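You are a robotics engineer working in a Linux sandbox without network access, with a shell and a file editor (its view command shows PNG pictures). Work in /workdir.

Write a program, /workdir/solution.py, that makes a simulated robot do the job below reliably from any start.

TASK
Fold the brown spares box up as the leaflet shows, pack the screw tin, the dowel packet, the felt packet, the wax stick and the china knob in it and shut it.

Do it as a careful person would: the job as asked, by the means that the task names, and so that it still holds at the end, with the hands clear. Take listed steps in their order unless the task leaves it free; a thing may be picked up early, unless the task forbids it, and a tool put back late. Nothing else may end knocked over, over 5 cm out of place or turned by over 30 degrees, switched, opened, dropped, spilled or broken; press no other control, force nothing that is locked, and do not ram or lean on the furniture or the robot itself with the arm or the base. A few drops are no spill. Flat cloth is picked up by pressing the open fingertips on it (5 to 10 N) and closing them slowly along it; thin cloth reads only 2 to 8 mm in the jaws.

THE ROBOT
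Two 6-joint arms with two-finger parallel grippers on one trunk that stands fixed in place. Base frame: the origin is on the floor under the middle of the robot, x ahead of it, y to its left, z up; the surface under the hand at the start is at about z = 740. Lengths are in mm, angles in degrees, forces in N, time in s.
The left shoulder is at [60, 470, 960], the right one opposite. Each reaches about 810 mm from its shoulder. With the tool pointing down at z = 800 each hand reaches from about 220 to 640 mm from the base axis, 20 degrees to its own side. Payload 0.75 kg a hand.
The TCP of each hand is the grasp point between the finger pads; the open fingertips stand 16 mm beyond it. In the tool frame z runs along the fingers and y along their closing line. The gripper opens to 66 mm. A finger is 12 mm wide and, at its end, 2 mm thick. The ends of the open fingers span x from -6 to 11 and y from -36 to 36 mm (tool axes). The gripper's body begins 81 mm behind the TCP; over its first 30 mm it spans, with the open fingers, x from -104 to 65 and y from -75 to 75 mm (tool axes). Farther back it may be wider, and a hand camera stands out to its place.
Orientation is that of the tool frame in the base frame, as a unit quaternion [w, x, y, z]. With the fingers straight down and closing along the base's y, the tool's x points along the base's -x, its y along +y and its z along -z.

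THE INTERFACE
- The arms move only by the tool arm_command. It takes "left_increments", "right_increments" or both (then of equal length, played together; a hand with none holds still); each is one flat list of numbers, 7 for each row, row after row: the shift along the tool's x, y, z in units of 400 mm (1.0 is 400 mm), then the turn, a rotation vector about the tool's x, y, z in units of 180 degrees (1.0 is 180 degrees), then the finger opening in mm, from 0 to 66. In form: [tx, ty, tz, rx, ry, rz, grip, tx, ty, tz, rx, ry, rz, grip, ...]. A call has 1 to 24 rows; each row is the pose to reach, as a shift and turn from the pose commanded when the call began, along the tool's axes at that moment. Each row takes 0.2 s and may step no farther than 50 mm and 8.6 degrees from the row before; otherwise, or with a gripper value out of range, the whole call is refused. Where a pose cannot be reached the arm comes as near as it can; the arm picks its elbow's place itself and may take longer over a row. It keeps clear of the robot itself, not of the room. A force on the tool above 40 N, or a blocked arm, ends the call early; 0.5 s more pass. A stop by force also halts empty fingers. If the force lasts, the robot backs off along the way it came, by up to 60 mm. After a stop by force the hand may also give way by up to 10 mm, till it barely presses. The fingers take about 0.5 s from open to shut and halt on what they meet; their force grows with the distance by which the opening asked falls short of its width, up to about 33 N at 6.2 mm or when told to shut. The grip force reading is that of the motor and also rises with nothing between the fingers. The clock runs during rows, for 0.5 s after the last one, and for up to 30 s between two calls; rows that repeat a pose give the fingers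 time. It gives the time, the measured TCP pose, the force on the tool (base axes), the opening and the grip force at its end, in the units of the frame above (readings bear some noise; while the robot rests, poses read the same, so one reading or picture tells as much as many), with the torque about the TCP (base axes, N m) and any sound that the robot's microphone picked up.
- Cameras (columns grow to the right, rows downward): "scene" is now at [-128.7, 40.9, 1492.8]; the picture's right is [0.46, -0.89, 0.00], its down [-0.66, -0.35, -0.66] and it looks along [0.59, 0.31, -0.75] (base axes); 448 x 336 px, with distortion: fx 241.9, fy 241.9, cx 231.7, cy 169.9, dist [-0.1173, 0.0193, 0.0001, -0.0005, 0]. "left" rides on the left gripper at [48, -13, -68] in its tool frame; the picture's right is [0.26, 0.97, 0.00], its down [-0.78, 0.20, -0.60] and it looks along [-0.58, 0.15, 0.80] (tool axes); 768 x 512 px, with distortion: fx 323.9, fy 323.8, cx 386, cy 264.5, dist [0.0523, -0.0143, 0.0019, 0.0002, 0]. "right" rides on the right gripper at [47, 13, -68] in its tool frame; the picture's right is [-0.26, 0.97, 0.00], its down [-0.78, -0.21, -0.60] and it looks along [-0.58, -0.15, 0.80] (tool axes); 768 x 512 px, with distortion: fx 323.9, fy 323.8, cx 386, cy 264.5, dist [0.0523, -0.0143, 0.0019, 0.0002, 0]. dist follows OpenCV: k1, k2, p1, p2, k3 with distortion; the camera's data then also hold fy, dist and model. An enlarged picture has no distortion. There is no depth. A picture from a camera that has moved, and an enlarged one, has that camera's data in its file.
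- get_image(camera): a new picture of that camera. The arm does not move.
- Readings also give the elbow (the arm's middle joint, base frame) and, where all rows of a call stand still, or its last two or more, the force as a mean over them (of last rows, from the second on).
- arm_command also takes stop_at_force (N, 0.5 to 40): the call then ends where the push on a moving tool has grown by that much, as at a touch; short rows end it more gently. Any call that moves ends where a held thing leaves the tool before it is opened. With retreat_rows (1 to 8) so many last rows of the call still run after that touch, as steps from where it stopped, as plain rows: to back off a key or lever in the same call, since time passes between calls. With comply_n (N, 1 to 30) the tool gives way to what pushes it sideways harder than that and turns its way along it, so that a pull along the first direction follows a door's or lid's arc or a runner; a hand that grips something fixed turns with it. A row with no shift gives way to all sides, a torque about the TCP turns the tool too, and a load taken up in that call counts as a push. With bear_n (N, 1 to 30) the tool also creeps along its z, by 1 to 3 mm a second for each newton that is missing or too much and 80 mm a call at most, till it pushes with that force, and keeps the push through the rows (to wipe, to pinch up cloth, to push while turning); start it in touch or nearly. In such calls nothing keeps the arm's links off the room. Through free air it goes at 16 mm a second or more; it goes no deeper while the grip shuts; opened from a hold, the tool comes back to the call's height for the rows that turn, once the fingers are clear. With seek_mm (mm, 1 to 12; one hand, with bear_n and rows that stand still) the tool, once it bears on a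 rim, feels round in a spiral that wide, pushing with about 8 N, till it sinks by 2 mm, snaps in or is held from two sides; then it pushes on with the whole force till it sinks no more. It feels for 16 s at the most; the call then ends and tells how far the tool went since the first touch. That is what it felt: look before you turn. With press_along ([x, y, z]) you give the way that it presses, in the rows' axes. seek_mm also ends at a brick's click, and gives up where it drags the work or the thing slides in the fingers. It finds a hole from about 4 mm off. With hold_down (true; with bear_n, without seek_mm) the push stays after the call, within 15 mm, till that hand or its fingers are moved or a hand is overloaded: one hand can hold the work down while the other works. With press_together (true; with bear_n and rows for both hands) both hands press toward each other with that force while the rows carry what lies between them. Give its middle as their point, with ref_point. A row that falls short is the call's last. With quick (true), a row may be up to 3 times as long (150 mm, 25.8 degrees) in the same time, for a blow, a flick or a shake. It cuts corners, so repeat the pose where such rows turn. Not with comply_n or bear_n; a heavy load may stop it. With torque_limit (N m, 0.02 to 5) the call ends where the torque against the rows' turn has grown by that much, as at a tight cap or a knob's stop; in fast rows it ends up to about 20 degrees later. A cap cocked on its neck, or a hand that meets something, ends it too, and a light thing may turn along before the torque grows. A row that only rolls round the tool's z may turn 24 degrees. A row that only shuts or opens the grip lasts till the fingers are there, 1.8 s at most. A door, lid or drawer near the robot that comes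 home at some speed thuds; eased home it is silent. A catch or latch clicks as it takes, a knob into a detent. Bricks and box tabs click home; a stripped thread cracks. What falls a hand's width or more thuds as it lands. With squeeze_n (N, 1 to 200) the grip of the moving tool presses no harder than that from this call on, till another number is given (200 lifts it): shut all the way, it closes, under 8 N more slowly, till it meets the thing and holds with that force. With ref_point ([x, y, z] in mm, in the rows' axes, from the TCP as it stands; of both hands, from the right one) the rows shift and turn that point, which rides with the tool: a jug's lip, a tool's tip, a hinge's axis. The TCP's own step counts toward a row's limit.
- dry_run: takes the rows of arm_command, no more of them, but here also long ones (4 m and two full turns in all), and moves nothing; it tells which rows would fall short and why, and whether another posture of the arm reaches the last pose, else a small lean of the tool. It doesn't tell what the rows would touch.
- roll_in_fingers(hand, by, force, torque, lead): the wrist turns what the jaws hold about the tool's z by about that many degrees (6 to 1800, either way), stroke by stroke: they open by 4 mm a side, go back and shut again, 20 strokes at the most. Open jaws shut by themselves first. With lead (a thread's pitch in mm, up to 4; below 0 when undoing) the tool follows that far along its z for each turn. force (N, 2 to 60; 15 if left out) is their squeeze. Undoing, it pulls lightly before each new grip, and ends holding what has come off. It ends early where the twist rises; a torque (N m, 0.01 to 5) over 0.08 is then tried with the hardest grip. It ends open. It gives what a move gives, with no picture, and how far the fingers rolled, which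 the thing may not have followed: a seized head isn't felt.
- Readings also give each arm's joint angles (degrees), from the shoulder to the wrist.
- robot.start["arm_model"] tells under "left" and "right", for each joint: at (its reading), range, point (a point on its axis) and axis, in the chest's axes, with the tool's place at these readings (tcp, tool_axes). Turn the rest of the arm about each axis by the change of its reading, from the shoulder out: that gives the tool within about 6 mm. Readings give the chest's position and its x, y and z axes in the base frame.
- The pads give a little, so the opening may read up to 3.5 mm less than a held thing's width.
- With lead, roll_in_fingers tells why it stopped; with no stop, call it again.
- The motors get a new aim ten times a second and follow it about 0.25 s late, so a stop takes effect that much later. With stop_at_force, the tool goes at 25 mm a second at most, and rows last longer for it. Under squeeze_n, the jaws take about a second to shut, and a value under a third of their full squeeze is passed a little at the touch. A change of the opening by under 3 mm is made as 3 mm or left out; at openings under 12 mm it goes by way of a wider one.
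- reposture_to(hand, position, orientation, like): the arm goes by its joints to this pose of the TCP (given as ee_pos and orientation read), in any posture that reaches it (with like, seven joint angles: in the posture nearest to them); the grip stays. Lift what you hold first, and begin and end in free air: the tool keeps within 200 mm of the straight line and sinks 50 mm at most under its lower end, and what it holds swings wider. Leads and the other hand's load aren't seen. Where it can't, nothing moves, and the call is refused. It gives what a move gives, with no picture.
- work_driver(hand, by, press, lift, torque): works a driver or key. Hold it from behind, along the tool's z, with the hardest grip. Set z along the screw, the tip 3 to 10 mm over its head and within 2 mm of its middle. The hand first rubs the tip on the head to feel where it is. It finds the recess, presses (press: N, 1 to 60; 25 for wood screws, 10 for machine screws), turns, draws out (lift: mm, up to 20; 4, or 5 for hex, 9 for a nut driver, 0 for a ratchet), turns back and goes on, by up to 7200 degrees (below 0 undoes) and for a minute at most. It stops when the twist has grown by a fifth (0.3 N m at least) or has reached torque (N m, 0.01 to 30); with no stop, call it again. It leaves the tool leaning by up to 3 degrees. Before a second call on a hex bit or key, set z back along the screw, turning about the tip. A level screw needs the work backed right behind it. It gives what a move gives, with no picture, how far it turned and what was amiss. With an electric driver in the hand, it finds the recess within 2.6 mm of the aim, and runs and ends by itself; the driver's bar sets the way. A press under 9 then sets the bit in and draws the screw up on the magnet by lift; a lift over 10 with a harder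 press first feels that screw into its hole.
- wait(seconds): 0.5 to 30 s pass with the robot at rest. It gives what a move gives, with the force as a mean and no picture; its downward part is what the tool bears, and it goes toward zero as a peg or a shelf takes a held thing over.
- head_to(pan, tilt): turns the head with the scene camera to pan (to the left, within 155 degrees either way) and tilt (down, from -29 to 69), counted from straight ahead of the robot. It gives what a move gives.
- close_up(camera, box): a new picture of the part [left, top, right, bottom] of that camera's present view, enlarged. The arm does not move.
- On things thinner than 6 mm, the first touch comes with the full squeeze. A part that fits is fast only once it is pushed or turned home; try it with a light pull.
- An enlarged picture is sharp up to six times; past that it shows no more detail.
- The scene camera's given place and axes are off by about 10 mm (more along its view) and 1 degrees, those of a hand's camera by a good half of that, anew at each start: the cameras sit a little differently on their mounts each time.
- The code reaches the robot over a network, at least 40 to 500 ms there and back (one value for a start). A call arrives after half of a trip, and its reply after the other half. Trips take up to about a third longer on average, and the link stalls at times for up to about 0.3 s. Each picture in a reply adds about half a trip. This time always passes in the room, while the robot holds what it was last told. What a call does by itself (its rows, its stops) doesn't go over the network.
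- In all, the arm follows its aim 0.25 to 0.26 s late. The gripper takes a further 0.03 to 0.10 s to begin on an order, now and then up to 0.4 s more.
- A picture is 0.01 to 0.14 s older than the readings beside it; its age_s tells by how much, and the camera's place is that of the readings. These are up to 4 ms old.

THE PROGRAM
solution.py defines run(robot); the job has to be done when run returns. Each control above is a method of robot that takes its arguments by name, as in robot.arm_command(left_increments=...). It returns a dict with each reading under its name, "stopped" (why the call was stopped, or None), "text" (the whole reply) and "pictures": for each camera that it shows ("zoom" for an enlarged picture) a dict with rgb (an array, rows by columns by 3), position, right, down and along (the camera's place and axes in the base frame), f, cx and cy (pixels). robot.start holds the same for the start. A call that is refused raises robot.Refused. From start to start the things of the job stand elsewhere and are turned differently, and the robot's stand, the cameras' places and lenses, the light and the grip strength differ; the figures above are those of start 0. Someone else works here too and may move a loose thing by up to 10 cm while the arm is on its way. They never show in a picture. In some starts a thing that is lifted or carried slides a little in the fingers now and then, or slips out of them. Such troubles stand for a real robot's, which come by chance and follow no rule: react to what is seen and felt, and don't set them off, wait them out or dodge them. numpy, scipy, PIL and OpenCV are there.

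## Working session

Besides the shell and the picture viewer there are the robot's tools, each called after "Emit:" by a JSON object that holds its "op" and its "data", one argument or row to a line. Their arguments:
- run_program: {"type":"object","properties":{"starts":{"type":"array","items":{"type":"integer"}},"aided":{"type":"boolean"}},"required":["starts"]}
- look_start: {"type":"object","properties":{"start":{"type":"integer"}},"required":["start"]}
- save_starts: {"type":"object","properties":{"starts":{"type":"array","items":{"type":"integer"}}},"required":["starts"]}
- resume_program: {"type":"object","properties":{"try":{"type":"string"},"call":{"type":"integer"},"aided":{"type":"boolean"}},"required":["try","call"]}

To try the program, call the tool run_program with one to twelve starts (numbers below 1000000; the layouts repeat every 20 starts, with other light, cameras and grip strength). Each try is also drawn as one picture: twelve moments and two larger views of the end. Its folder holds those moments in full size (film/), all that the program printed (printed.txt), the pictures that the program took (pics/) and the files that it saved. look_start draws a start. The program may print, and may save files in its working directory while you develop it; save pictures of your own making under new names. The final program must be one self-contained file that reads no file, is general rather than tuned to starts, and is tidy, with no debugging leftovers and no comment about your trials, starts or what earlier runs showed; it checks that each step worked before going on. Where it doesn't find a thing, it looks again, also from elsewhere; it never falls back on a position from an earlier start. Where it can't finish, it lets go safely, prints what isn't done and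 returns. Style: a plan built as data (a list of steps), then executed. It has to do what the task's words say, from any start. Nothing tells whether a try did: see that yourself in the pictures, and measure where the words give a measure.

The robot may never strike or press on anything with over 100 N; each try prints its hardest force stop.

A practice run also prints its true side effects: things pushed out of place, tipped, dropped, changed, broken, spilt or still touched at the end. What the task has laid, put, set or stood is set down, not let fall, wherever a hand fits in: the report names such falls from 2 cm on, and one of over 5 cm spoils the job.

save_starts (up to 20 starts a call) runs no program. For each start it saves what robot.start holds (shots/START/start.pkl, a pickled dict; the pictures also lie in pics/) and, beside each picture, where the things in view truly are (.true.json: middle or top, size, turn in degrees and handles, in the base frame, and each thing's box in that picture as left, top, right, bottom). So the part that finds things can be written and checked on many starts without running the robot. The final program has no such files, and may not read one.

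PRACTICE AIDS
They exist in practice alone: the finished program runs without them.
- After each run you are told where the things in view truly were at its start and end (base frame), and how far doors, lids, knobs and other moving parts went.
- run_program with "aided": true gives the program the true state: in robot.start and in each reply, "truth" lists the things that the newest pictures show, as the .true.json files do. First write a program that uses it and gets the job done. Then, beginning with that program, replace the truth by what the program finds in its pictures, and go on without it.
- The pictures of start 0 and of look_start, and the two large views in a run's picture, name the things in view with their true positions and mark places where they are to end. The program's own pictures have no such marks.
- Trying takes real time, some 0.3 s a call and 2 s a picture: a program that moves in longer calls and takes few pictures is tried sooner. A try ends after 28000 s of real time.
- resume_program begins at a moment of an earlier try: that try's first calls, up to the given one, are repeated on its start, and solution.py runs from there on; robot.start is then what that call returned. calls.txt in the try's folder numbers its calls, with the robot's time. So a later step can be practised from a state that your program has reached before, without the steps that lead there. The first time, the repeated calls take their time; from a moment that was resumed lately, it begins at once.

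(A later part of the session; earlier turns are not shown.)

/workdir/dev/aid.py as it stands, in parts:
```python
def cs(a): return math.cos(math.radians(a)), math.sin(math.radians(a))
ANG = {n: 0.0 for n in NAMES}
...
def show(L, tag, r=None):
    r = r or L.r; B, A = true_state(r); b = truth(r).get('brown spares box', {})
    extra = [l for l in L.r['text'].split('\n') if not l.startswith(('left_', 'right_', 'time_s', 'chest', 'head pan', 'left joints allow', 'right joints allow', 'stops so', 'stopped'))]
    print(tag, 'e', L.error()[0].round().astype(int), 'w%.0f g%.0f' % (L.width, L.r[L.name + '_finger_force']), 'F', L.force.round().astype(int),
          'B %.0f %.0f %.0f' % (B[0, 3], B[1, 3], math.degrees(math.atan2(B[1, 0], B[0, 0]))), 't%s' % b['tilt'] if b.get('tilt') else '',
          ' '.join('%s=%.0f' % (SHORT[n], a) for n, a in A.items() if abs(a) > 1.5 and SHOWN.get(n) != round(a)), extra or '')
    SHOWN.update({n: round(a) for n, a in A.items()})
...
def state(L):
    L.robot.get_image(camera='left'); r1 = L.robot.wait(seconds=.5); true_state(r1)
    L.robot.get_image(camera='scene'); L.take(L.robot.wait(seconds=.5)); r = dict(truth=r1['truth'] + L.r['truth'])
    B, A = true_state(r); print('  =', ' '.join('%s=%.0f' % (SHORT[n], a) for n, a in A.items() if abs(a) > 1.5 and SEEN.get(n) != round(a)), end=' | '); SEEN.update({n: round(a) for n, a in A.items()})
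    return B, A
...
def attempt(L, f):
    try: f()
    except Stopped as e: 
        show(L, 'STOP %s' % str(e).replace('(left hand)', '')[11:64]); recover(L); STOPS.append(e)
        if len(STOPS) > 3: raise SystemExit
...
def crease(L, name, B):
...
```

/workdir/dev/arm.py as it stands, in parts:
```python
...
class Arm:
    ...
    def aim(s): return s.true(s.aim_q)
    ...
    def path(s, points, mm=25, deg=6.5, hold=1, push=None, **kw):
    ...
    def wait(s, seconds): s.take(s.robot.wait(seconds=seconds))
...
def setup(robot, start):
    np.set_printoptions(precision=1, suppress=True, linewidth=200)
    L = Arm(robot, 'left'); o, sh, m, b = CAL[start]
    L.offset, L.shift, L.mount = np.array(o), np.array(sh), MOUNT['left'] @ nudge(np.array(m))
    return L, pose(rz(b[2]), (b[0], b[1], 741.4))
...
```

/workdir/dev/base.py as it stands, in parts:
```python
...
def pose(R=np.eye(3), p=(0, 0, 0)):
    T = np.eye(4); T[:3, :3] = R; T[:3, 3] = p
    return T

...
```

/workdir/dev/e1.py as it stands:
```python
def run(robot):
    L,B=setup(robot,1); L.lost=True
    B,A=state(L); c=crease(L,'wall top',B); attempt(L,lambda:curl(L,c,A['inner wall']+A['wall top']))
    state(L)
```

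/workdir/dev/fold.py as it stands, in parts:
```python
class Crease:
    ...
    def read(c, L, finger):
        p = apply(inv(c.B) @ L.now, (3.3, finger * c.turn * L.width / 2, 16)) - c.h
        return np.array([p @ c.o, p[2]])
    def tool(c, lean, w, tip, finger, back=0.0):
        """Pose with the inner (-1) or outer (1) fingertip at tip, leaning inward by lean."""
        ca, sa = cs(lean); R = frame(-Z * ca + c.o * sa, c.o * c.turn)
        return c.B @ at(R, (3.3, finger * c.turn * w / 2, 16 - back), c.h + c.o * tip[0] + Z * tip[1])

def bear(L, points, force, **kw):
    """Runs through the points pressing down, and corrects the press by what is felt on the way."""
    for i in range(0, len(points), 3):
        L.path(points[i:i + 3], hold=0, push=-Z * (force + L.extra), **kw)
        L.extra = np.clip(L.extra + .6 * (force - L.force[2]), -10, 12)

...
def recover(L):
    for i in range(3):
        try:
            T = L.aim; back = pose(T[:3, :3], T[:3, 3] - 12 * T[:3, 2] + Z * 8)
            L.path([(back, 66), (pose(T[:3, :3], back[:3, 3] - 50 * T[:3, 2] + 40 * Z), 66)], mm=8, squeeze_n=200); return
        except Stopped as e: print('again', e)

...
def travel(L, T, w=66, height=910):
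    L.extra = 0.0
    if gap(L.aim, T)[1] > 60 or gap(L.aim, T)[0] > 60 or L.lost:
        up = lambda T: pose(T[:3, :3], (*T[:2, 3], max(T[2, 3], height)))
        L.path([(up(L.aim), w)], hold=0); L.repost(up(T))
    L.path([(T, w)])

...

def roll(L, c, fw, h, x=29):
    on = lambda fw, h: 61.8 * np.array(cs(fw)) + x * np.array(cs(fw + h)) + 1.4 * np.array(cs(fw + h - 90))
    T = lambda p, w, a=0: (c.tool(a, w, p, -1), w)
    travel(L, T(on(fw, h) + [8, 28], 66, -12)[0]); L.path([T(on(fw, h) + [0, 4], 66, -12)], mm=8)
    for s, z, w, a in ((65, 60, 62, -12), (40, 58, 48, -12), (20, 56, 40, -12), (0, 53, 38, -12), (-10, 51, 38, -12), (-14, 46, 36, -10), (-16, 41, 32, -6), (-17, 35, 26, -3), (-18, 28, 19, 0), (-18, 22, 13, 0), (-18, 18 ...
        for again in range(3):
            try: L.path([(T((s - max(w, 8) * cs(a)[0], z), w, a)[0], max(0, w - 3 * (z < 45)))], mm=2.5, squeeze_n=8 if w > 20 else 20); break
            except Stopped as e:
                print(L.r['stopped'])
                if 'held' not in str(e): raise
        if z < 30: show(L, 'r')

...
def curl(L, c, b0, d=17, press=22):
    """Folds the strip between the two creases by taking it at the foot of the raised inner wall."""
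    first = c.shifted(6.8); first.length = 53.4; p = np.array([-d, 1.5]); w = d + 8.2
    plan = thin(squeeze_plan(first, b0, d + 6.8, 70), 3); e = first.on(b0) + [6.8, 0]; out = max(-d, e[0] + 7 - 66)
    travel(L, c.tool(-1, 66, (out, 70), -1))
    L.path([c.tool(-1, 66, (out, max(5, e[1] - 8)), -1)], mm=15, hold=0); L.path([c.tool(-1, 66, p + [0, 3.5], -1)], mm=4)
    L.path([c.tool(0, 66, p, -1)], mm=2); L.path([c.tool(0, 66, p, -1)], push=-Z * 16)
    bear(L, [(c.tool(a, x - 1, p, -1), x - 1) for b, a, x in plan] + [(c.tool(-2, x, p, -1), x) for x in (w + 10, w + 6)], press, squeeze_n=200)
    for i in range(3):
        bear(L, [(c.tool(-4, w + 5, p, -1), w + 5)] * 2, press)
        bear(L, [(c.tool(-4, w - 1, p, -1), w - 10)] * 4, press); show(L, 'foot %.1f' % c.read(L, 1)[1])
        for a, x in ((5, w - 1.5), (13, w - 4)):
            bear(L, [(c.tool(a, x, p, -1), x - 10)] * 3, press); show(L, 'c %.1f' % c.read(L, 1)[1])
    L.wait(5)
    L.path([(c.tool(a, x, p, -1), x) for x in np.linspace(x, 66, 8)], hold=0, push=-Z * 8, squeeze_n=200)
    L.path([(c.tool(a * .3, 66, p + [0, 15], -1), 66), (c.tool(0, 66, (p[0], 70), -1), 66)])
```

Emit:
{"op": "resume_program", "data": {
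  "try": "061_start1",
  "call": 387,
  "aided": true
}}

```text
start 1: the program ran to its end; ended at 680 s after 36 calls; force stops 0; side effects: none; picture: runs/063_start1/film.png
truly, at the start (base frame, mm): brown spares box middle [451.0, 396.0, 741.0], turned 6.0 degrees; screw tin middle [453.0, 96.0, 753.0], turned -96.0 degrees; brown spares box inside top [451.0, 397.0, 743.0], turned 6.0 degrees; dowel packet middle [359.0, 80.0, 753.0], turned -90.0 degrees; felt packet middle [442.0, 12.0, 752.0], turned -104.0 degrees; wax stick middle [347.0, -35.0, 752.0], turned -101.0 degrees; china knob middle [437.0, -66.0, 756.0], turned -96.0 degrees; flat grey tray middle [399.0, 18.0, 745.0], turned -96.0 degrees; brown spares box inner wall middle [469.0, 226.0, 741.0], turned to -0.0 degrees (shut 90.0, open 0.0); brown spares box left front ear middle [339.0, 276.0, 741.0], turned to -0.0 degrees (shut 90.0, open 0.0); brown spares box wall top middle [466.0, 256.0, 741.0], turned to -0.0 degrees (shut 90.0, open 0.0); brown spares box left side middle [328.0, 383.0, 741.0], turned to 0.0 degrees (shut 90.0, open 0.0); brown spares box front wall middle [463.0, 287.0, 741.0], turned to -0.0 degrees (shut 90.0, open 0.0); brown spares box left back ear middle [317.0, 490.0, 741.0], turned to 0.0 degrees (shut 90.0, open 0.0)
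truly, at the end (base frame, mm): brown spares box middle [463.0, 443.0, 742.0], turned -9.0 degrees; screw tin middle [453.0, 96.0, 753.0], turned -96.0 degrees; brown spares box inside top [463.0, 444.0, 743.0], turned -9.0 degrees; dowel packet middle [359.0, 80.0, 753.0], turned -90.0 degrees; felt packet middle [442.0, 12.0, 752.0], turned -104.0 degrees; wax stick middle [347.0, -35.0, 752.0], turned -101.0 degrees; china knob middle [437.0, -66.0, 756.0], turned -96.0 degrees; brown spares box inner wall middle [438.0, 289.0, 767.0], turned to 52.2 degrees (shut 90.0, open 0.0); brown spares box wall top middle [441.0, 304.0, 742.0], turned to 10.2 degrees (shut 90.0, open 0.0); brown spares box front wall middle [446.0, 335.0, 742.0], turned to -0.0 degrees (shut 90.0, open 0.0); brown spares box left front ear middle [376.0, 374.0, 775.0], turned to 82.3 degrees (shut 90.0, open 0.0); brown spares box right front ear middle [522.0, 349.0, 774.0], turned to 80.1 degrees (shut 90.0, open 0.0); brown spares box left side middle [361.0, 459.0, 768.0], turned to 76.5 degrees (shut 90.0, open 0.0); brown spares box right side middle [564.0, 427.0, 769.0], turned to 78.9 degrees (shut 90.0, open 0.0); brown spares box left back ear middle [402.0, 534.0, 775.0], turned to 85.0 degrees (shut 90.0, open 0.0); flat grey tray middle [399.0, 18.0, 745.0], turned -96.0 degrees
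truly, parts that move: brown spares box inner wall turns from 90 (shut) to 0 (open) degrees: -0 at the start, -0 to 82.2 on the way, 52.2 at the end; brown spares box left front ear turns from 90 (shut) to 0 (open) degrees: -0 at the start, -0 to 82.5 on the way, 82.3 at the end; brown spares box wall top turns from 90 (shut) to 0 (open) degrees: -0 at the start, -0 to 24.9 on the way, 10.2 at the end; brown spares box left side turns from 90 (shut) to 0 (open) degrees: 0 at the start, 0 to 76.5 on the way, 76.5 at the end; brown spares box front wall turns from 90 (shut) to 0 (open) degrees: -0 at the start, -0.1 to -0 on the way, -0 at the end; brown spares box left back ear turns from 90 (shut) to 0 (open) degrees: 0 at the start, 0 to 85.2 on the way, 85 at the end; brown spares box right front ear turns from 90 (shut) to 0 (open) degrees: 80.3 at the start, 80.1 to 80.3 on the way, 80.1 at the end; brown spares box right side turns from 90 (shut) to 0 (open) degrees: 78.9 at the start, 78.9 to 78.9 on the way, 78.9 at the end
  = ls=76 rs=79 lfe=82 rfe=80 lbe=85 rbe=80 iw=51 | foot -0.0 e [-1 -3  0] w22 g16 F [ 1 -4 24] B 463 431 -9  ls=76 rs=79 lfe=82 rfe=80 lbe=85 rbe=80 wt=6 iw=81 
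c 3.5 e [-1 -3  0] w22 g16 F [ 1 -4 25] B 463 431 -9  wt=15 iw=82 
c 5.1 e [-2 -4  0] w16 g10 F [ 2 -7 21] B 464 433 -9  wt=22 
foot 0.1 e [-2  1  0] w17 g6 F [-1 -2 23] B 463 437 -9  wt=14 iw=66 
c 3.0 e [-2  0  0] w17 g6 F [ 0 -2 24] B 463 437 -9  wt=20 iw=74 
c 5.1 e [-3  0 -1] w16 g10 F [-1 -2 22] B 463 437 -9  wt=25 iw=79 
foot 0.3 e [-2  1  0] w17 g4 F [-1 -1 23] B 463 437 -9  wt=14 iw=65 
c 3.1 e [-2  1  0] w17 g6 F [-2  1 26] B 463 437 -9  wt=20 iw=74 
c 5.3 e [-2  0  0] w16 g10 F [ 1 -2 20] B 463 438 -9  wt=25 iw=79 
  = wt=10 iw=52 |
```

```bash
cd /workdir && python3 - <<'E'
s=open('dev/fold.py').read()
a=s.index("    for i in range(3):\n        bear(L, [(c.tool(-4"); b=s.index("    L.wait(5)\n    L.path([(c.tool(a, x, p, -1), x) for x in np.linspace(x")
s=s[:a]+'''    for i in range(2):
        bear(L, [(c.tool(-4, w + 5, p, -1), w + 5)] * 2, press)
        L.path([(c.tool(-4, w, p, -1), 0)] * 4 + [(c.tool(a, w - a / 10, p, -1), 0) for a in (4, 12, 20)], deg=8.1, hold=0, push=-Z * (press + L.extra), squeeze_n=17)
        show(L, 'c %.1f' % c.read(L, 1)[1]); a = 20; x = L.width
        L.wait(1); show(L, 'w')
'''+s[b:]
open('dev/fold.py','w').write(s)
E
./b.sh base.py kin.py vis.py box.py arm.py aid.py fold.py e1.py
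```

```text
(no output)
```

Emit:
{"op": "resume_program", "data": {
  "try": "061_start1",
  "call": 387,
  "aided": true
}}

```text
start 1: the program ran to its end; ended at 671 s after 27 calls; force stops 0; side effects: none; picture: runs/064_start1/film.png
truly, at the start (base frame, mm): brown spares box middle [451.0, 396.0, 741.0], turned 6.0 degrees; screw tin middle [453.0, 96.0, 753.0], turned -96.0 degrees; brown spares box inside top [451.0, 397.0, 743.0], turned 6.0 degrees; dowel packet middle [359.0, 80.0, 753.0], turned -90.0 degrees; felt packet middle [442.0, 12.0, 752.0], turned -104.0 degrees; wax stick middle [347.0, -35.0, 752.0], turned -101.0 degrees; china knob middle [437.0, -66.0, 756.0], turned -96.0 degrees; flat grey tray middle [399.0, 18.0, 745.0], turned -96.0 degrees; brown spares box inner wall middle [469.0, 226.0, 741.0], turned to -0.0 degrees (shut 90.0, open 0.0); brown spares box left front ear middle [339.0, 276.0, 741.0], turned to -0.0 degrees (shut 90.0, open 0.0); brown spares box wall top middle [466.0, 256.0, 741.0], turned to -0.0 degrees (shut 90.0, open 0.0); brown spares box left side middle [328.0, 383.0, 741.0], turned to 0.0 degrees (shut 90.0, open 0.0); brown spares box front wall middle [463.0, 287.0, 741.0], turned to -0.0 degrees (shut 90.0, open 0.0); brown spares box left back ear middle [317.0, 490.0, 741.0], turned to 0.0 degrees (shut 90.0, open 0.0)
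truly, at the end (base frame, mm): brown spares box middle [466.0, 457.0, 742.0], turned -9.0 degrees; screw tin middle [453.0, 96.0, 753.0], turned -96.0 degrees; brown spares box inside top [466.0, 459.0, 743.0], turned -9.0 degrees; dowel packet middle [359.0, 80.0, 753.0], turned -90.0 degrees; felt packet middle [442.0, 12.0, 752.0], turned -104.0 degrees; wax stick middle [347.0, -35.0, 752.0], turned -101.0 degrees; china knob middle [437.0, -66.0, 756.0], turned -96.0 degrees; brown spares box inner wall middle [442.0, 302.0, 764.0], turned to 57.8 degrees (shut 90.0, open 0.0); brown spares box wall top middle [444.0, 319.0, 742.0], turned to 0.1 degrees (shut 90.0, open 0.0); brown spares box front wall middle [449.0, 349.0, 742.0], turned to -0.1 degrees (shut 90.0, open 0.0); brown spares box left front ear middle [380.0, 388.0, 775.0], turned to 82.0 degrees (shut 90.0, open 0.0); brown spares box right front ear middle [526.0, 364.0, 774.0], turned to 79.8 degrees (shut 90.0, open 0.0); brown spares box left side middle [364.0, 473.0, 768.0], turned to 76.5 degrees (shut 90.0, open 0.0); brown spares box right side middle [567.0, 442.0, 769.0], turned to 78.9 degrees (shut 90.0, open 0.0); flat grey tray middle [399.0, 18.0, 745.0], turned -96.0 degrees; brown spares box left back ear middle [405.0, 549.0, 775.0], turned to 84.5 degrees (shut 90.0, open 0.0)
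truly, parts that move: brown spares box inner wall turns from 90 (shut) to 0 (open) degrees: -0 at the start, -0 to 106.5 on the way, 57.8 at the end; brown spares box left front ear turns from 90 (shut) to 0 (open) degrees: -0 at the start, -0 to 82.5 on the way, 82 at the end; brown spares box wall top turns from 90 (shut) to 0 (open) degrees: -0 at the start, -0 to 4.4 on the way, 0.1 at the end; brown spares box left side turns from 90 (shut) to 0 (open) degrees: 0 at the start, 0 to 76.5 on the way, 76.5 at the end; brown spares box front wall turns from 90 (shut) to 0 (open) degrees: -0 at the start, -0.1 to -0 on the way, -0.1 at the end; brown spares box left back ear turns from 90 (shut) to 0 (open) degrees: 0 at the start, 0 to 85.2 on the way, 84.5 at the end; brown spares box right front ear turns from 90 (shut) to 0 (open) degrees: 80.3 at the start, 79.8 to 80.3 on the way, 79.8 at the end; brown spares box right side turns from 90 (shut) to 0 (open) degrees: 78.9 at the start, 78.9 to 78.9 on the way, 78.9 at the end
  = ls=76 rs=79 lfe=82 rfe=80 lbe=85 rbe=80 iw=51 | c 4.0 e [-2 -1 -2] w5 g6 F [ 0 -6 16] B 465 441 -10  ls=76 rs=79 lfe=82 rfe=80 lbe=85 rbe=80 wt=4 iw=105 
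w e [-2 -1 -3] w2 g16 F [ 3 -6 17] B 465 443 -10  lbe=84 wt=3 iw=106 
c 2.7 e [-2  3 -3] w2 g19 F [-1  1 20] B 464 448 -9  wt=4 iw=105 
w e [-2  4 -3] w2 g19 F [ 1  0 21] B 464 448 -9  iw=106 
  = lbe=84 iw=58 |
```

```bash
cd /workdir && python3 - <<'E'
s=open('dev/fold.py').read()
s=s[:s.index("def roll(L, c, fw, h")]+'''def roll(L, c, fw, wt, say=True):
    """Takes the roof by its two edges, stands the front wall up with it and turns it down behind the ears."""
    V = lambda a: np.array(cs(a))
    def T(fw, wt, iw, a, slide=0, w=None, over=8, inner=None):
        C = 55 * V(fw) + 1.4 * V(fw - 90) - [slide, 0]; E = 55 * V(fw) + 6.8 * V(fw + wt) + 53.4 * V(fw + wt + iw) - [slide, 0]
        span = (C - E) @ V(a); down = V(a - 90)
        depth = max(C @ down, E @ down) + over
        return c.tool(a, 0, V(a) * ((C + E) @ V(a)) / 2 + down * depth, 1), (span - 8 if w is None else w)
    def go(points, tag, push=0, **kw):
        for again in range(3):
            try: L.path(points, mm=4, deg=4, hold=0, push=-Z * push, **kw); break
            except Stopped as e:
                print(L.r['stopped'][:40]); points = points[-1:]
                if 'held' not in str(e): raise
        if say: show(L, tag)
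    a = fw + wt - 180
    travel(L, T(fw, wt, 0, a + 27, w=66, over=-50)[0]); L.path([T(fw, wt, 0, a + 27, w=66)], mm=8)
    go([T(fw, wt, 0, a + k, w=66) for k in (20, 13, 6, 0)], 'in')
    go([T(fw, wt, 0, a)] * 5, 'grip', squeeze_n=10)
    go([T(f, t, 0, f + t - 180) for f, t in zip(np.linspace(fw, 72, 6), np.linspace(wt, 98, 6))], 'turned')
    go([T(80, 90, 0, -10, 4)], 'up', 6); go([T(91, 84, 0, -5, 10)], 'up', 6)
    go([T(91, 92, 0, 3, 10)], 'flat', 6)
    for iw in (15, 30, 45): go([T(91, 92, iw - k, 3 + (iw - k) * .9, 10) for k in (10, 5, 0)], 'iw%d' % iw, 6)
    def Q(iw, a, z):
        E = 55 * V(91) + 6.8 * V(183) + 53.4 * V(183 + iw) - [10, 0]
        s = E[0] + (E[1] - z) * math.tan(math.radians(a)) if z < E[1] else E[0] + (z - E[1]) * -math.tan(math.radians(iw - 87)) - 1.4
        w = max(9, (np.array([-9.6, 55]) - [s, z]) @ V(a)); return c.tool(a, w, (s, z), -1), max(0, w - 8)
    go([Q(45 + k * 2, 42 - k * 10.5, 10) for k in range(5)], 'upright', squeeze_n=10)
    for iw in (65, 75, 87): go([Q(iw - k, 0, 10) for k in (6, 3, 0)], 'iw%d' % iw, squeeze_n=200)
    L.wait(1); show(L, 'held'); go([(L.aim, 40)], 'open'); L.path([pose(L.aim[:3, :3], L.aim[:3, 3] + 90 * Z)])
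'''
open('dev/fold.py','w').write(s)
E
cat > dev/e1.py <<'E'
def run(robot):
    L,B=setup(robot,1); L.lost=True; ANG['front wall']=62
    B,A=state(L); c=crease(L,'front wall',B); attempt(L,lambda:roll(L,c,A['front wall'],A['wall top']+A['inner wall']))
    state(L)
E
./b.sh base.py kin.py vis.py box.py arm.py aid.py fold.py e1.py
```

```text
(no output)
```

Emit:
{"op": "resume_program", "data": {
  "try": "059_start1",
  "call": 521,
  "aided": true
}}

```text
start 1: the program ran to its end; ended at 876 s after 29 calls; force stops 0; side effects: none; picture: runs/065_start1/film.png
truly, at the start (base frame, mm): brown spares box middle [451.0, 396.0, 741.0], turned 6.0 degrees; screw tin middle [453.0, 96.0, 753.0], turned -96.0 degrees; brown spares box inside top [451.0, 397.0, 743.0], turned 6.0 degrees; dowel packet middle [359.0, 80.0, 753.0], turned -90.0 degrees; felt packet middle [442.0, 12.0, 752.0], turned -104.0 degrees; wax stick middle [347.0, -35.0, 752.0], turned -101.0 degrees; china knob middle [437.0, -66.0, 756.0], turned -96.0 degrees; flat grey tray middle [399.0, 18.0, 745.0], turned -96.0 degrees; brown spares box inner wall middle [469.0, 226.0, 741.0], turned to -0.0 degrees (shut 90.0, open 0.0); brown spares box left front ear middle [339.0, 276.0, 741.0], turned to -0.0 degrees (shut 90.0, open 0.0); brown spares box wall top middle [466.0, 256.0, 741.0], turned to -0.0 degrees (shut 90.0, open 0.0); brown spares box left side middle [328.0, 383.0, 741.0], turned to 0.0 degrees (shut 90.0, open 0.0); brown spares box front wall middle [463.0, 287.0, 741.0], turned to -0.0 degrees (shut 90.0, open 0.0); brown spares box left back ear middle [317.0, 490.0, 741.0], turned to 0.0 degrees (shut 90.0, open 0.0)
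truly, at the end (base frame, mm): brown spares box middle [483.0, 520.0, 742.0], turned -12.0 degrees; screw tin middle [453.0, 96.0, 753.0], turned -96.0 degrees; brown spares box inside top [483.0, 522.0, 743.0], turned -12.0 degrees; dowel packet middle [359.0, 80.0, 753.0], turned -90.0 degrees; felt packet middle [442.0, 12.0, 752.0], turned -104.0 degrees; wax stick middle [347.0, -35.0, 752.0], turned -101.0 degrees; china knob middle [437.0, -66.0, 756.0], turned -96.0 degrees; brown spares box inner wall middle [463.0, 427.0, 822.0], turned to -0.9 degrees (shut 90.0, open 0.0); brown spares box wall top middle [460.0, 416.0, 793.0], turned to 49.6 degrees (shut 90.0, open 0.0); brown spares box front wall middle [463.0, 427.0, 766.0], turned to 61.9 degrees (shut 90.0, open 0.0); brown spares box left front ear middle [400.0, 457.0, 769.0], turned to 89.1 degrees (shut 90.0, open 0.0); brown spares box left side middle [388.0, 540.0, 769.0], turned to 89.2 degrees (shut 90.0, open 0.0); brown spares box right side middle [579.0, 499.0, 769.0], turned to 86.8 degrees (shut 90.0, open 0.0); brown spares box left back ear middle [434.0, 614.0, 769.0], turned to 84.2 degrees (shut 90.0, open 0.0); brown spares box right back ear middle [568.0, 587.0, 771.0], turned to 79.5 degrees (shut 90.0, open 0.0); brown spares box back wall middle [506.0, 627.0, 742.0], turned to 0.0 degrees (shut 90.0, open 0.0)
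truly, parts that move: brown spares box inner wall turns from 90 (shut) to 0 (open) degrees: -0 at the start, -4.2 to 5.4 on the way, -0.9 at the end; brown spares box left front ear turns from 90 (shut) to 0 (open) degrees: -0 at the start, -0 to 98 on the way, 89.1 at the end; brown spares box wall top turns from 90 (shut) to 0 (open) degrees: -0 at the start, -0 to 99.1 on the way, 49.6 at the end; brown spares box left side turns from 90 (shut) to 0 (open) degrees: 0 at the start, 0 to 90.1 on the way, 89.2 at the end; brown spares box front wall turns from 90 (shut) to 0 (open) degrees: -0 at the start, -0 to 80 on the way, 61.9 at the end; brown spares box left back ear turns from 90 (shut) to 0 (open) degrees: 0 at the start, 0 to 84.2 on the way, 84.2 at the end; brown spares box right side turns from 90 (shut) to 0 (open) degrees: 87 at the start, 86.8 to 90.2 on the way, 86.8 at the end; brown spares box right back ear turns from 90 (shut) to 0 (open) degrees: 79.5 at the start, 79.5 to 79.5 on the way, 79.5 at the end
  = ls=89 rs=87 lfe=89 lbe=84 rbe=80 fw=61 wt=72 | in e [0 0 0] w64 g0 F [-3  2  1] B 477 495 -12  ls=89 rs=87 lfe=89 lbe=84 rbe=80 fw=61 wt=72 
grip e [ 0 -1  0] w61 g10 F [0 0 0] B 480 507 -12 t2 fw=43 wt=88 
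turned e [0 0 0] w60 g9 F [4 0 0] B 478 496 -13  rs=88 fw=71 wt=99 
up e [-2 -3 -3] w60 g9 F [ 2 -2  6] B 478 504 -13  lfe=90 iw=2 
up e [-5 -2 -4] w60 g9 F [-3 -2  5] B 478 515 -13  ls=90 rs=90 lfe=98 fw=77 wt=98 iw=4 
flat e [-5 -1 -4] w59 g10 F [-5  0  5] B 478 517 -13  fw=78 wt=96 iw=5 
iw15 e [-5 -1 -3] w56 g8 F [-4 -1  5] B 478 518 -13  fw=79 
stopped in row 4 (left hand): the held t
iw30 e [-1  0  2] w52 g0 F [-3 -1  0] B 481 531 -13  ls=89 rs=87 lfe=89 fw=63 wt=89 
iw45 e [0 1 2] w52 g0 F [-3 -1  1] B 481 532 -13  fw=62 
upright e [5 0 8] w29 g0 F [ 2  0 -1] B 483 543 -12  fw=52 wt=76 
iw65 e [ 6  0 10] w19 g3 F [3 2 0] B 484 543 -12  wt=65 iw=-2 
iw75 e [ 8  2 13] w14 g10 F [0 2 3] B 484 538 -12  fw=60 wt=53 
iw87 e [11  3 19] w4 g9 F [2 2 5] B 483 520 -12  fw=80 wt=24 iw=-4 
held e [11  3 19] w4 g10 F [2 2 5] B 483 520 -12   
open e [10  0 18] w40 g0 F [1 0 2] B 483 520 -12  fw=62 wt=50 
  = fw=62 wt=50 |
```

```bash
cd /workdir; ls; ls dev; wc -l dev/*.py; cat dev/base.py dev/arm.py
```

```text
__pycache__
b.sh
calls.sh
dev
flat.pkl
flat2.pkl
geo.py
lib.py
mont.py
pics
rect.py
rect2.py
runs
shots
solution.py
start0
t1.py
t2.py
t3.py
t4.py
t5.py
t6.py
t7.py
t8.py
tab.py
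v
zm.sh
aid.py
arm.py
base.py
box.py
e1.py
fold.py
kin.py
vis.py
   71 dev/aid.py
  118 dev/arm.py
   49 dev/base.py
   81 dev/box.py
    4 dev/e1.py
  173 dev/fold.py
   50 dev/kin.py
   76 dev/vis.py
  622 total
import copy
import math
import numpy as np
import cv2
from scipy.spatial.transform import Rotation, Slerp
from scipy.optimize import least_squares

def unit(v):
    v = np.asarray(v, float)
    return v / np.linalg.norm(v)

def rot(axis, deg):
    return Rotation.from_rotvec(unit(axis) * math.radians(deg)).as_matrix()

X, Y, Z = np.eye(3)

def pose(R=np.eye(3), p=(0, 0, 0)):
    T = np.eye(4); T[:3, :3] = R; T[:3, 3] = p
    return T

def inv(T):
    return pose(T[:3, :3].T, -T[:3, :3].T @ T[:3, 3])

def apply(T, P):
    return np.asarray(P, float) @ T[:3, :3].T + T[:3, 3]

def rotvec(R):
    return np.degrees(Rotation.from_matrix(R).as_rotvec())

def from_rotvec(v):
    return Rotation.from_rotvec(np.radians(v)).as_matrix()

def frame(z, y):
    z = unit(z); y = unit(np.asarray(y, float) - z * (z @ y))
    return np.column_stack([np.cross(y, z), y, z])

def quat_matrix(q):
    return Rotation.from_quat([q[1], q[2], q[3], q[0]]).as_matrix()

def matrix_quat(R):
    q = Rotation.from_matrix(R).as_quat()
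    return [float(q[3]), float(q[0]), float(q[1]), float(q[2])]

def blend(A, B, s):
    return pose(A[:3, :3] @ from_rotvec(s * rotvec(A[:3, :3].T @ B[:3, :3])), A[:3, 3] + s * (B[:3, 3] - A[:3, 3]))

def gap(A, B):
    return np.linalg.norm(A[:3, 3] - B[:3, 3]), np.linalg.norm(rotvec(A[:3, :3].T @ B[:3, :3]))


def weight_torques(name, q):
    T, P, A = chain(name, q)
    masses = [((P[1] + P[2]) / 2, 0.8, 1), ((P[2] + P[3]) / 2, 0.7, 2), (0.6 * P[3] + 0.4 * T[:3, 3], 0.8, 5)]
    return np.array([sum(-9.81e-3 * m * ((p - P[j])[1] * A[j][0] - (p - P[j])[0] * A[j][1]) for p, m, link in masses if link >= j) for j in range(6)])

def lead(name, q, way, push=None):
    """How far the joints must be told beyond q to get there, against their sag and play, and to push with a force."""
    g = weight_torques(name, q)
    drag = np.array([.2, .6, .5, .1, .15, .03]); torque = drag * way
    if push is not None:
        T, P, A = chain(name, q); torque = torque + np.cross(A, T[:3, 3] - P) @ push / 1000
    side = np.clip(torque / drag, -1, 1)
    return (np.array([0, -.15, 0, 0, 0, 0]) - np.array([0, .17, .145, .5, .55, 0]) * g
            + side * (np.array([.19, .42, .41, .17, .22, .18]) + np.array([0, .09, 0, 0, 0, 0]) * np.abs(g))
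            + (torque - drag * side) / np.array([3.5, 6.5, 6.5, .9, 1.8, .5]))
LOG = []

class Stopped(Exception):
    pass

class Arm:
    def __init__(s, robot, name):
        s.robot, s.name = robot, name
        s.offset, s.shift, s.mount = np.zeros(6), np.zeros(3), MOUNT[name]
        s.way = np.zeros(6); s.trim = np.zeros(6); s.lost = False
        s.take(robot.start)
        s.sent = s.q.copy(); s.aim_q = s.q.copy(); s.grip = s.width
    def take(s, r):
        s.r = r
        if s.name + '_ee_pos' not in r: return
        q = np.delete(r[s.name + '_joint angles'], 2); T, P, A = chain(s.name, q)
        J = np.cross(A, T[:3, 3] - P).T * math.pi / 180
        s.q = q + J.T @ np.linalg.solve(J @ J.T + 16 * np.eye(3), np.array(r[s.name + '_ee_pos']) - T[:3, 3])
        s.width = r[s.name + '_grip_width']; s.force = np.array(r[s.name + '_ft_force'])
    def true(s, q):
        T = fk(s.name, q + s.offset); T[:3, 3] += s.shift
        return T
    @property
    def now(s): return s.true(s.q)
    @property
    def aim(s): return s.true(s.aim_q)
    def joints(s, T, near=None):
        q = ik(s.name, pose(T[:3, :3], T[:3, 3] - s.shift), None if near is None else near + s.offset)
        return None if q is None else q - s.offset
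    def repost(s, T, q=None):
        q = s.joints(T) if q is None else q
        way = np.sign(q - s.q); sent = q + lead(s.name, q, way); C = fk(s.name, sent)
        r = s.robot.reposture_to(hand=s.name, position=[float(a) for a in C[:3, 3]], orientation=matrix_quat(C[:3, :3]), like=[float(a) for a in np.insert(sent, 2, 0)])
        s.sent, s.aim_q, s.way, s.trim = sent, q, way, np.zeros(6); s.take(r); s.lost = False
        return r
    def send(s, rows, **kw):
        fine = []; q0, g0 = s.sent, s.grip
        for q, g in rows:
            d, a = gap(fk(s.name, q0), fk(s.name, q)); n = max(1, math.ceil(d / 45), math.ceil(a / 8))
            fine += [(q0 + (q - q0) * k / n, g0 + (g - g0) * k / n) for k in range(1, n + 1)]; q0, g0 = q, g
        rows = fine
        for i in range(0, len(rows), 24):
            part = rows[i:i + 24]; I = inv(fk(s.name, s.sent)); flat = []
            for sent, g in part:
                D = I @ fk(s.name, sent)
                flat += [*(D[:3, 3] / 400), *(rotvec(D[:3, :3]) / 180), min(66, max(0, g))]
            r = s.robot.arm_command(**{s.name + '_increments': [float(a) for a in flat]}, **kw)
            s.take(r); s.sent, s.grip = part[-1]
            if r['stopped']:
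                s.sent = s.q.copy(); s.aim_q = s.q.copy(); s.lost = True; raise Stopped(r['stopped'][:90])
        LOG.append((s.sent.copy(), s.q.copy(), s.way.copy(), s.aim_q.copy(), s.force.copy(), r[s.name + '_ft_torque']))
        return r
    def path(s, points, mm=25, deg=6.5, hold=1, push=None, **kw):
        rows = []; A, g0, q, anchor = s.aim, s.grip, s.aim_q, s.aim_q.copy()
        for w in points:
            B, g = w if isinstance(w, tuple) else (w, g0)
            d, a = gap(A, B); n = max(1, math.ceil(d / mm - 1e-6), math.ceil(a / deg - 1e-6))
            todo = [(i / n, 1 / n) for i in range(n, 0, -1)]
            while todo:
                f, step = todo.pop(); ahead = s.joints(blend(A, B, f), q)
                if ahead is None or (ahead < Q_LOW).any() or (ahead > Q_HIGH).any(): raise Stopped('out of reach %s' % ahead)
                if abs(ahead[3] - q[3]) > 6 and step > .02 / n:
                    todo += [(f, step / 2), (f - step / 2, step / 2)]; continue
                q = ahead; moved = np.abs(q - anchor) > 0.08
                s.way = np.where(moved, np.sign(q - anchor), s.way); anchor = np.where(moved, q, anchor)
                rows.append((q + lead(s.name, q, s.way, push) + s.trim, g0 + (g - g0) * f))
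            A, g0 = B, g
        s.aim_q = q
        return s.send(rows + [rows[-1]] * hold, **kw)
    def reaches(s, T, margin=3):
        q = s.joints(T)
        return q is not None and (q > Q_LOW + margin).all() and (q < Q_HIGH - margin).all()
    def wait(s, seconds): s.take(s.robot.wait(seconds=seconds))
    def go(s, T, grip=None, **kw):
        return s.path([(T, s.grip if grip is None else grip)], **kw)
    def error(s):
        return s.now[:3, 3] - s.aim[:3, 3], rotvec(s.now[:3, :3] @ s.aim[:3, :3].T)

CAL = {13: ([-0.75, -0.27, 0.51, 3.12, 0.61, -0.29], [4, 3.9, .6], [0.04, 0.23, -0.46, -2.49, 2.13, -7.02], (463.3, 361.9, .37)),
       1: ([0.96, 0.21, -0.28, -2.96, -1.34, -1.2], [-6.45, -1.75, 0], [0.33, 0.77, 0.11, 1.81, -3.14, -12.98], (451.2, 395.7, 5.94)),
       2: ([1.1, 0.14, -0.09, -4.1, 1.21, 1.44], [3.93, -4.22, .86], [0.03, 0.1, -0.65, 5.04, -3.16, -12.79], (431.8, 387.2, -4.68))}
def setup(robot, start):
    np.set_printoptions(precision=1, suppress=True, linewidth=200)
    L = Arm(robot, 'left'); o, sh, m, b = CAL[start]
    L.offset, L.shift, L.mount = np.array(o), np.array(sh), MOUNT['left'] @ nudge(np.array(m))
    return L, pose(rz(b[2]), (b[0], b[1], 741.4))
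DOWN = frame(-Z, Y)

def truth(r):
    return {t['name'].replace('brown spares box ', ''): t for t in r.get('truth', [])}
def show(L, tag, B=None, r=None):
    T = truth(r or L.r); b = T.get('brown spares box', {})
    ang = {''.join(w[0] for w in n.split()) + ('d' if n == 'lid' else ''): t['now'] for n, t in T.items() if 'now' in t and abs(t['now']) > .4}
    print(tag, 'err', L.error()[0], 'w', L.width, 'gf', L.r[L.name + '_finger_force'], 'F', L.force, 'box', b.get('centre'), b.get('yaw'), b.get('tilt'), ang, [l for l in L.r['text'].split('\n') if not l.startswith(('left_','right_','time_s','chest','head pan','left joints allow','right joints allow'))] or '')
def peek(robot, box=None):
    r = robot.get_image(camera='scene') if box is None else robot.close_up(camera='scene', box=box)
    return r
def zoom_at(robot, P, size=110):
    p = Picture(robot.start['pictures']['scene']); u, v = p.project(apply(inv(p.given), P))
    return robot.close_up(camera='scene', box=[int(u - size / 2), int(v - size * .375), int(u + size / 2), int(v + size * .375)])
def at(R, point, target):
    return pose(R, np.asarray(target, float) - R @ np.asarray(point, float))
```

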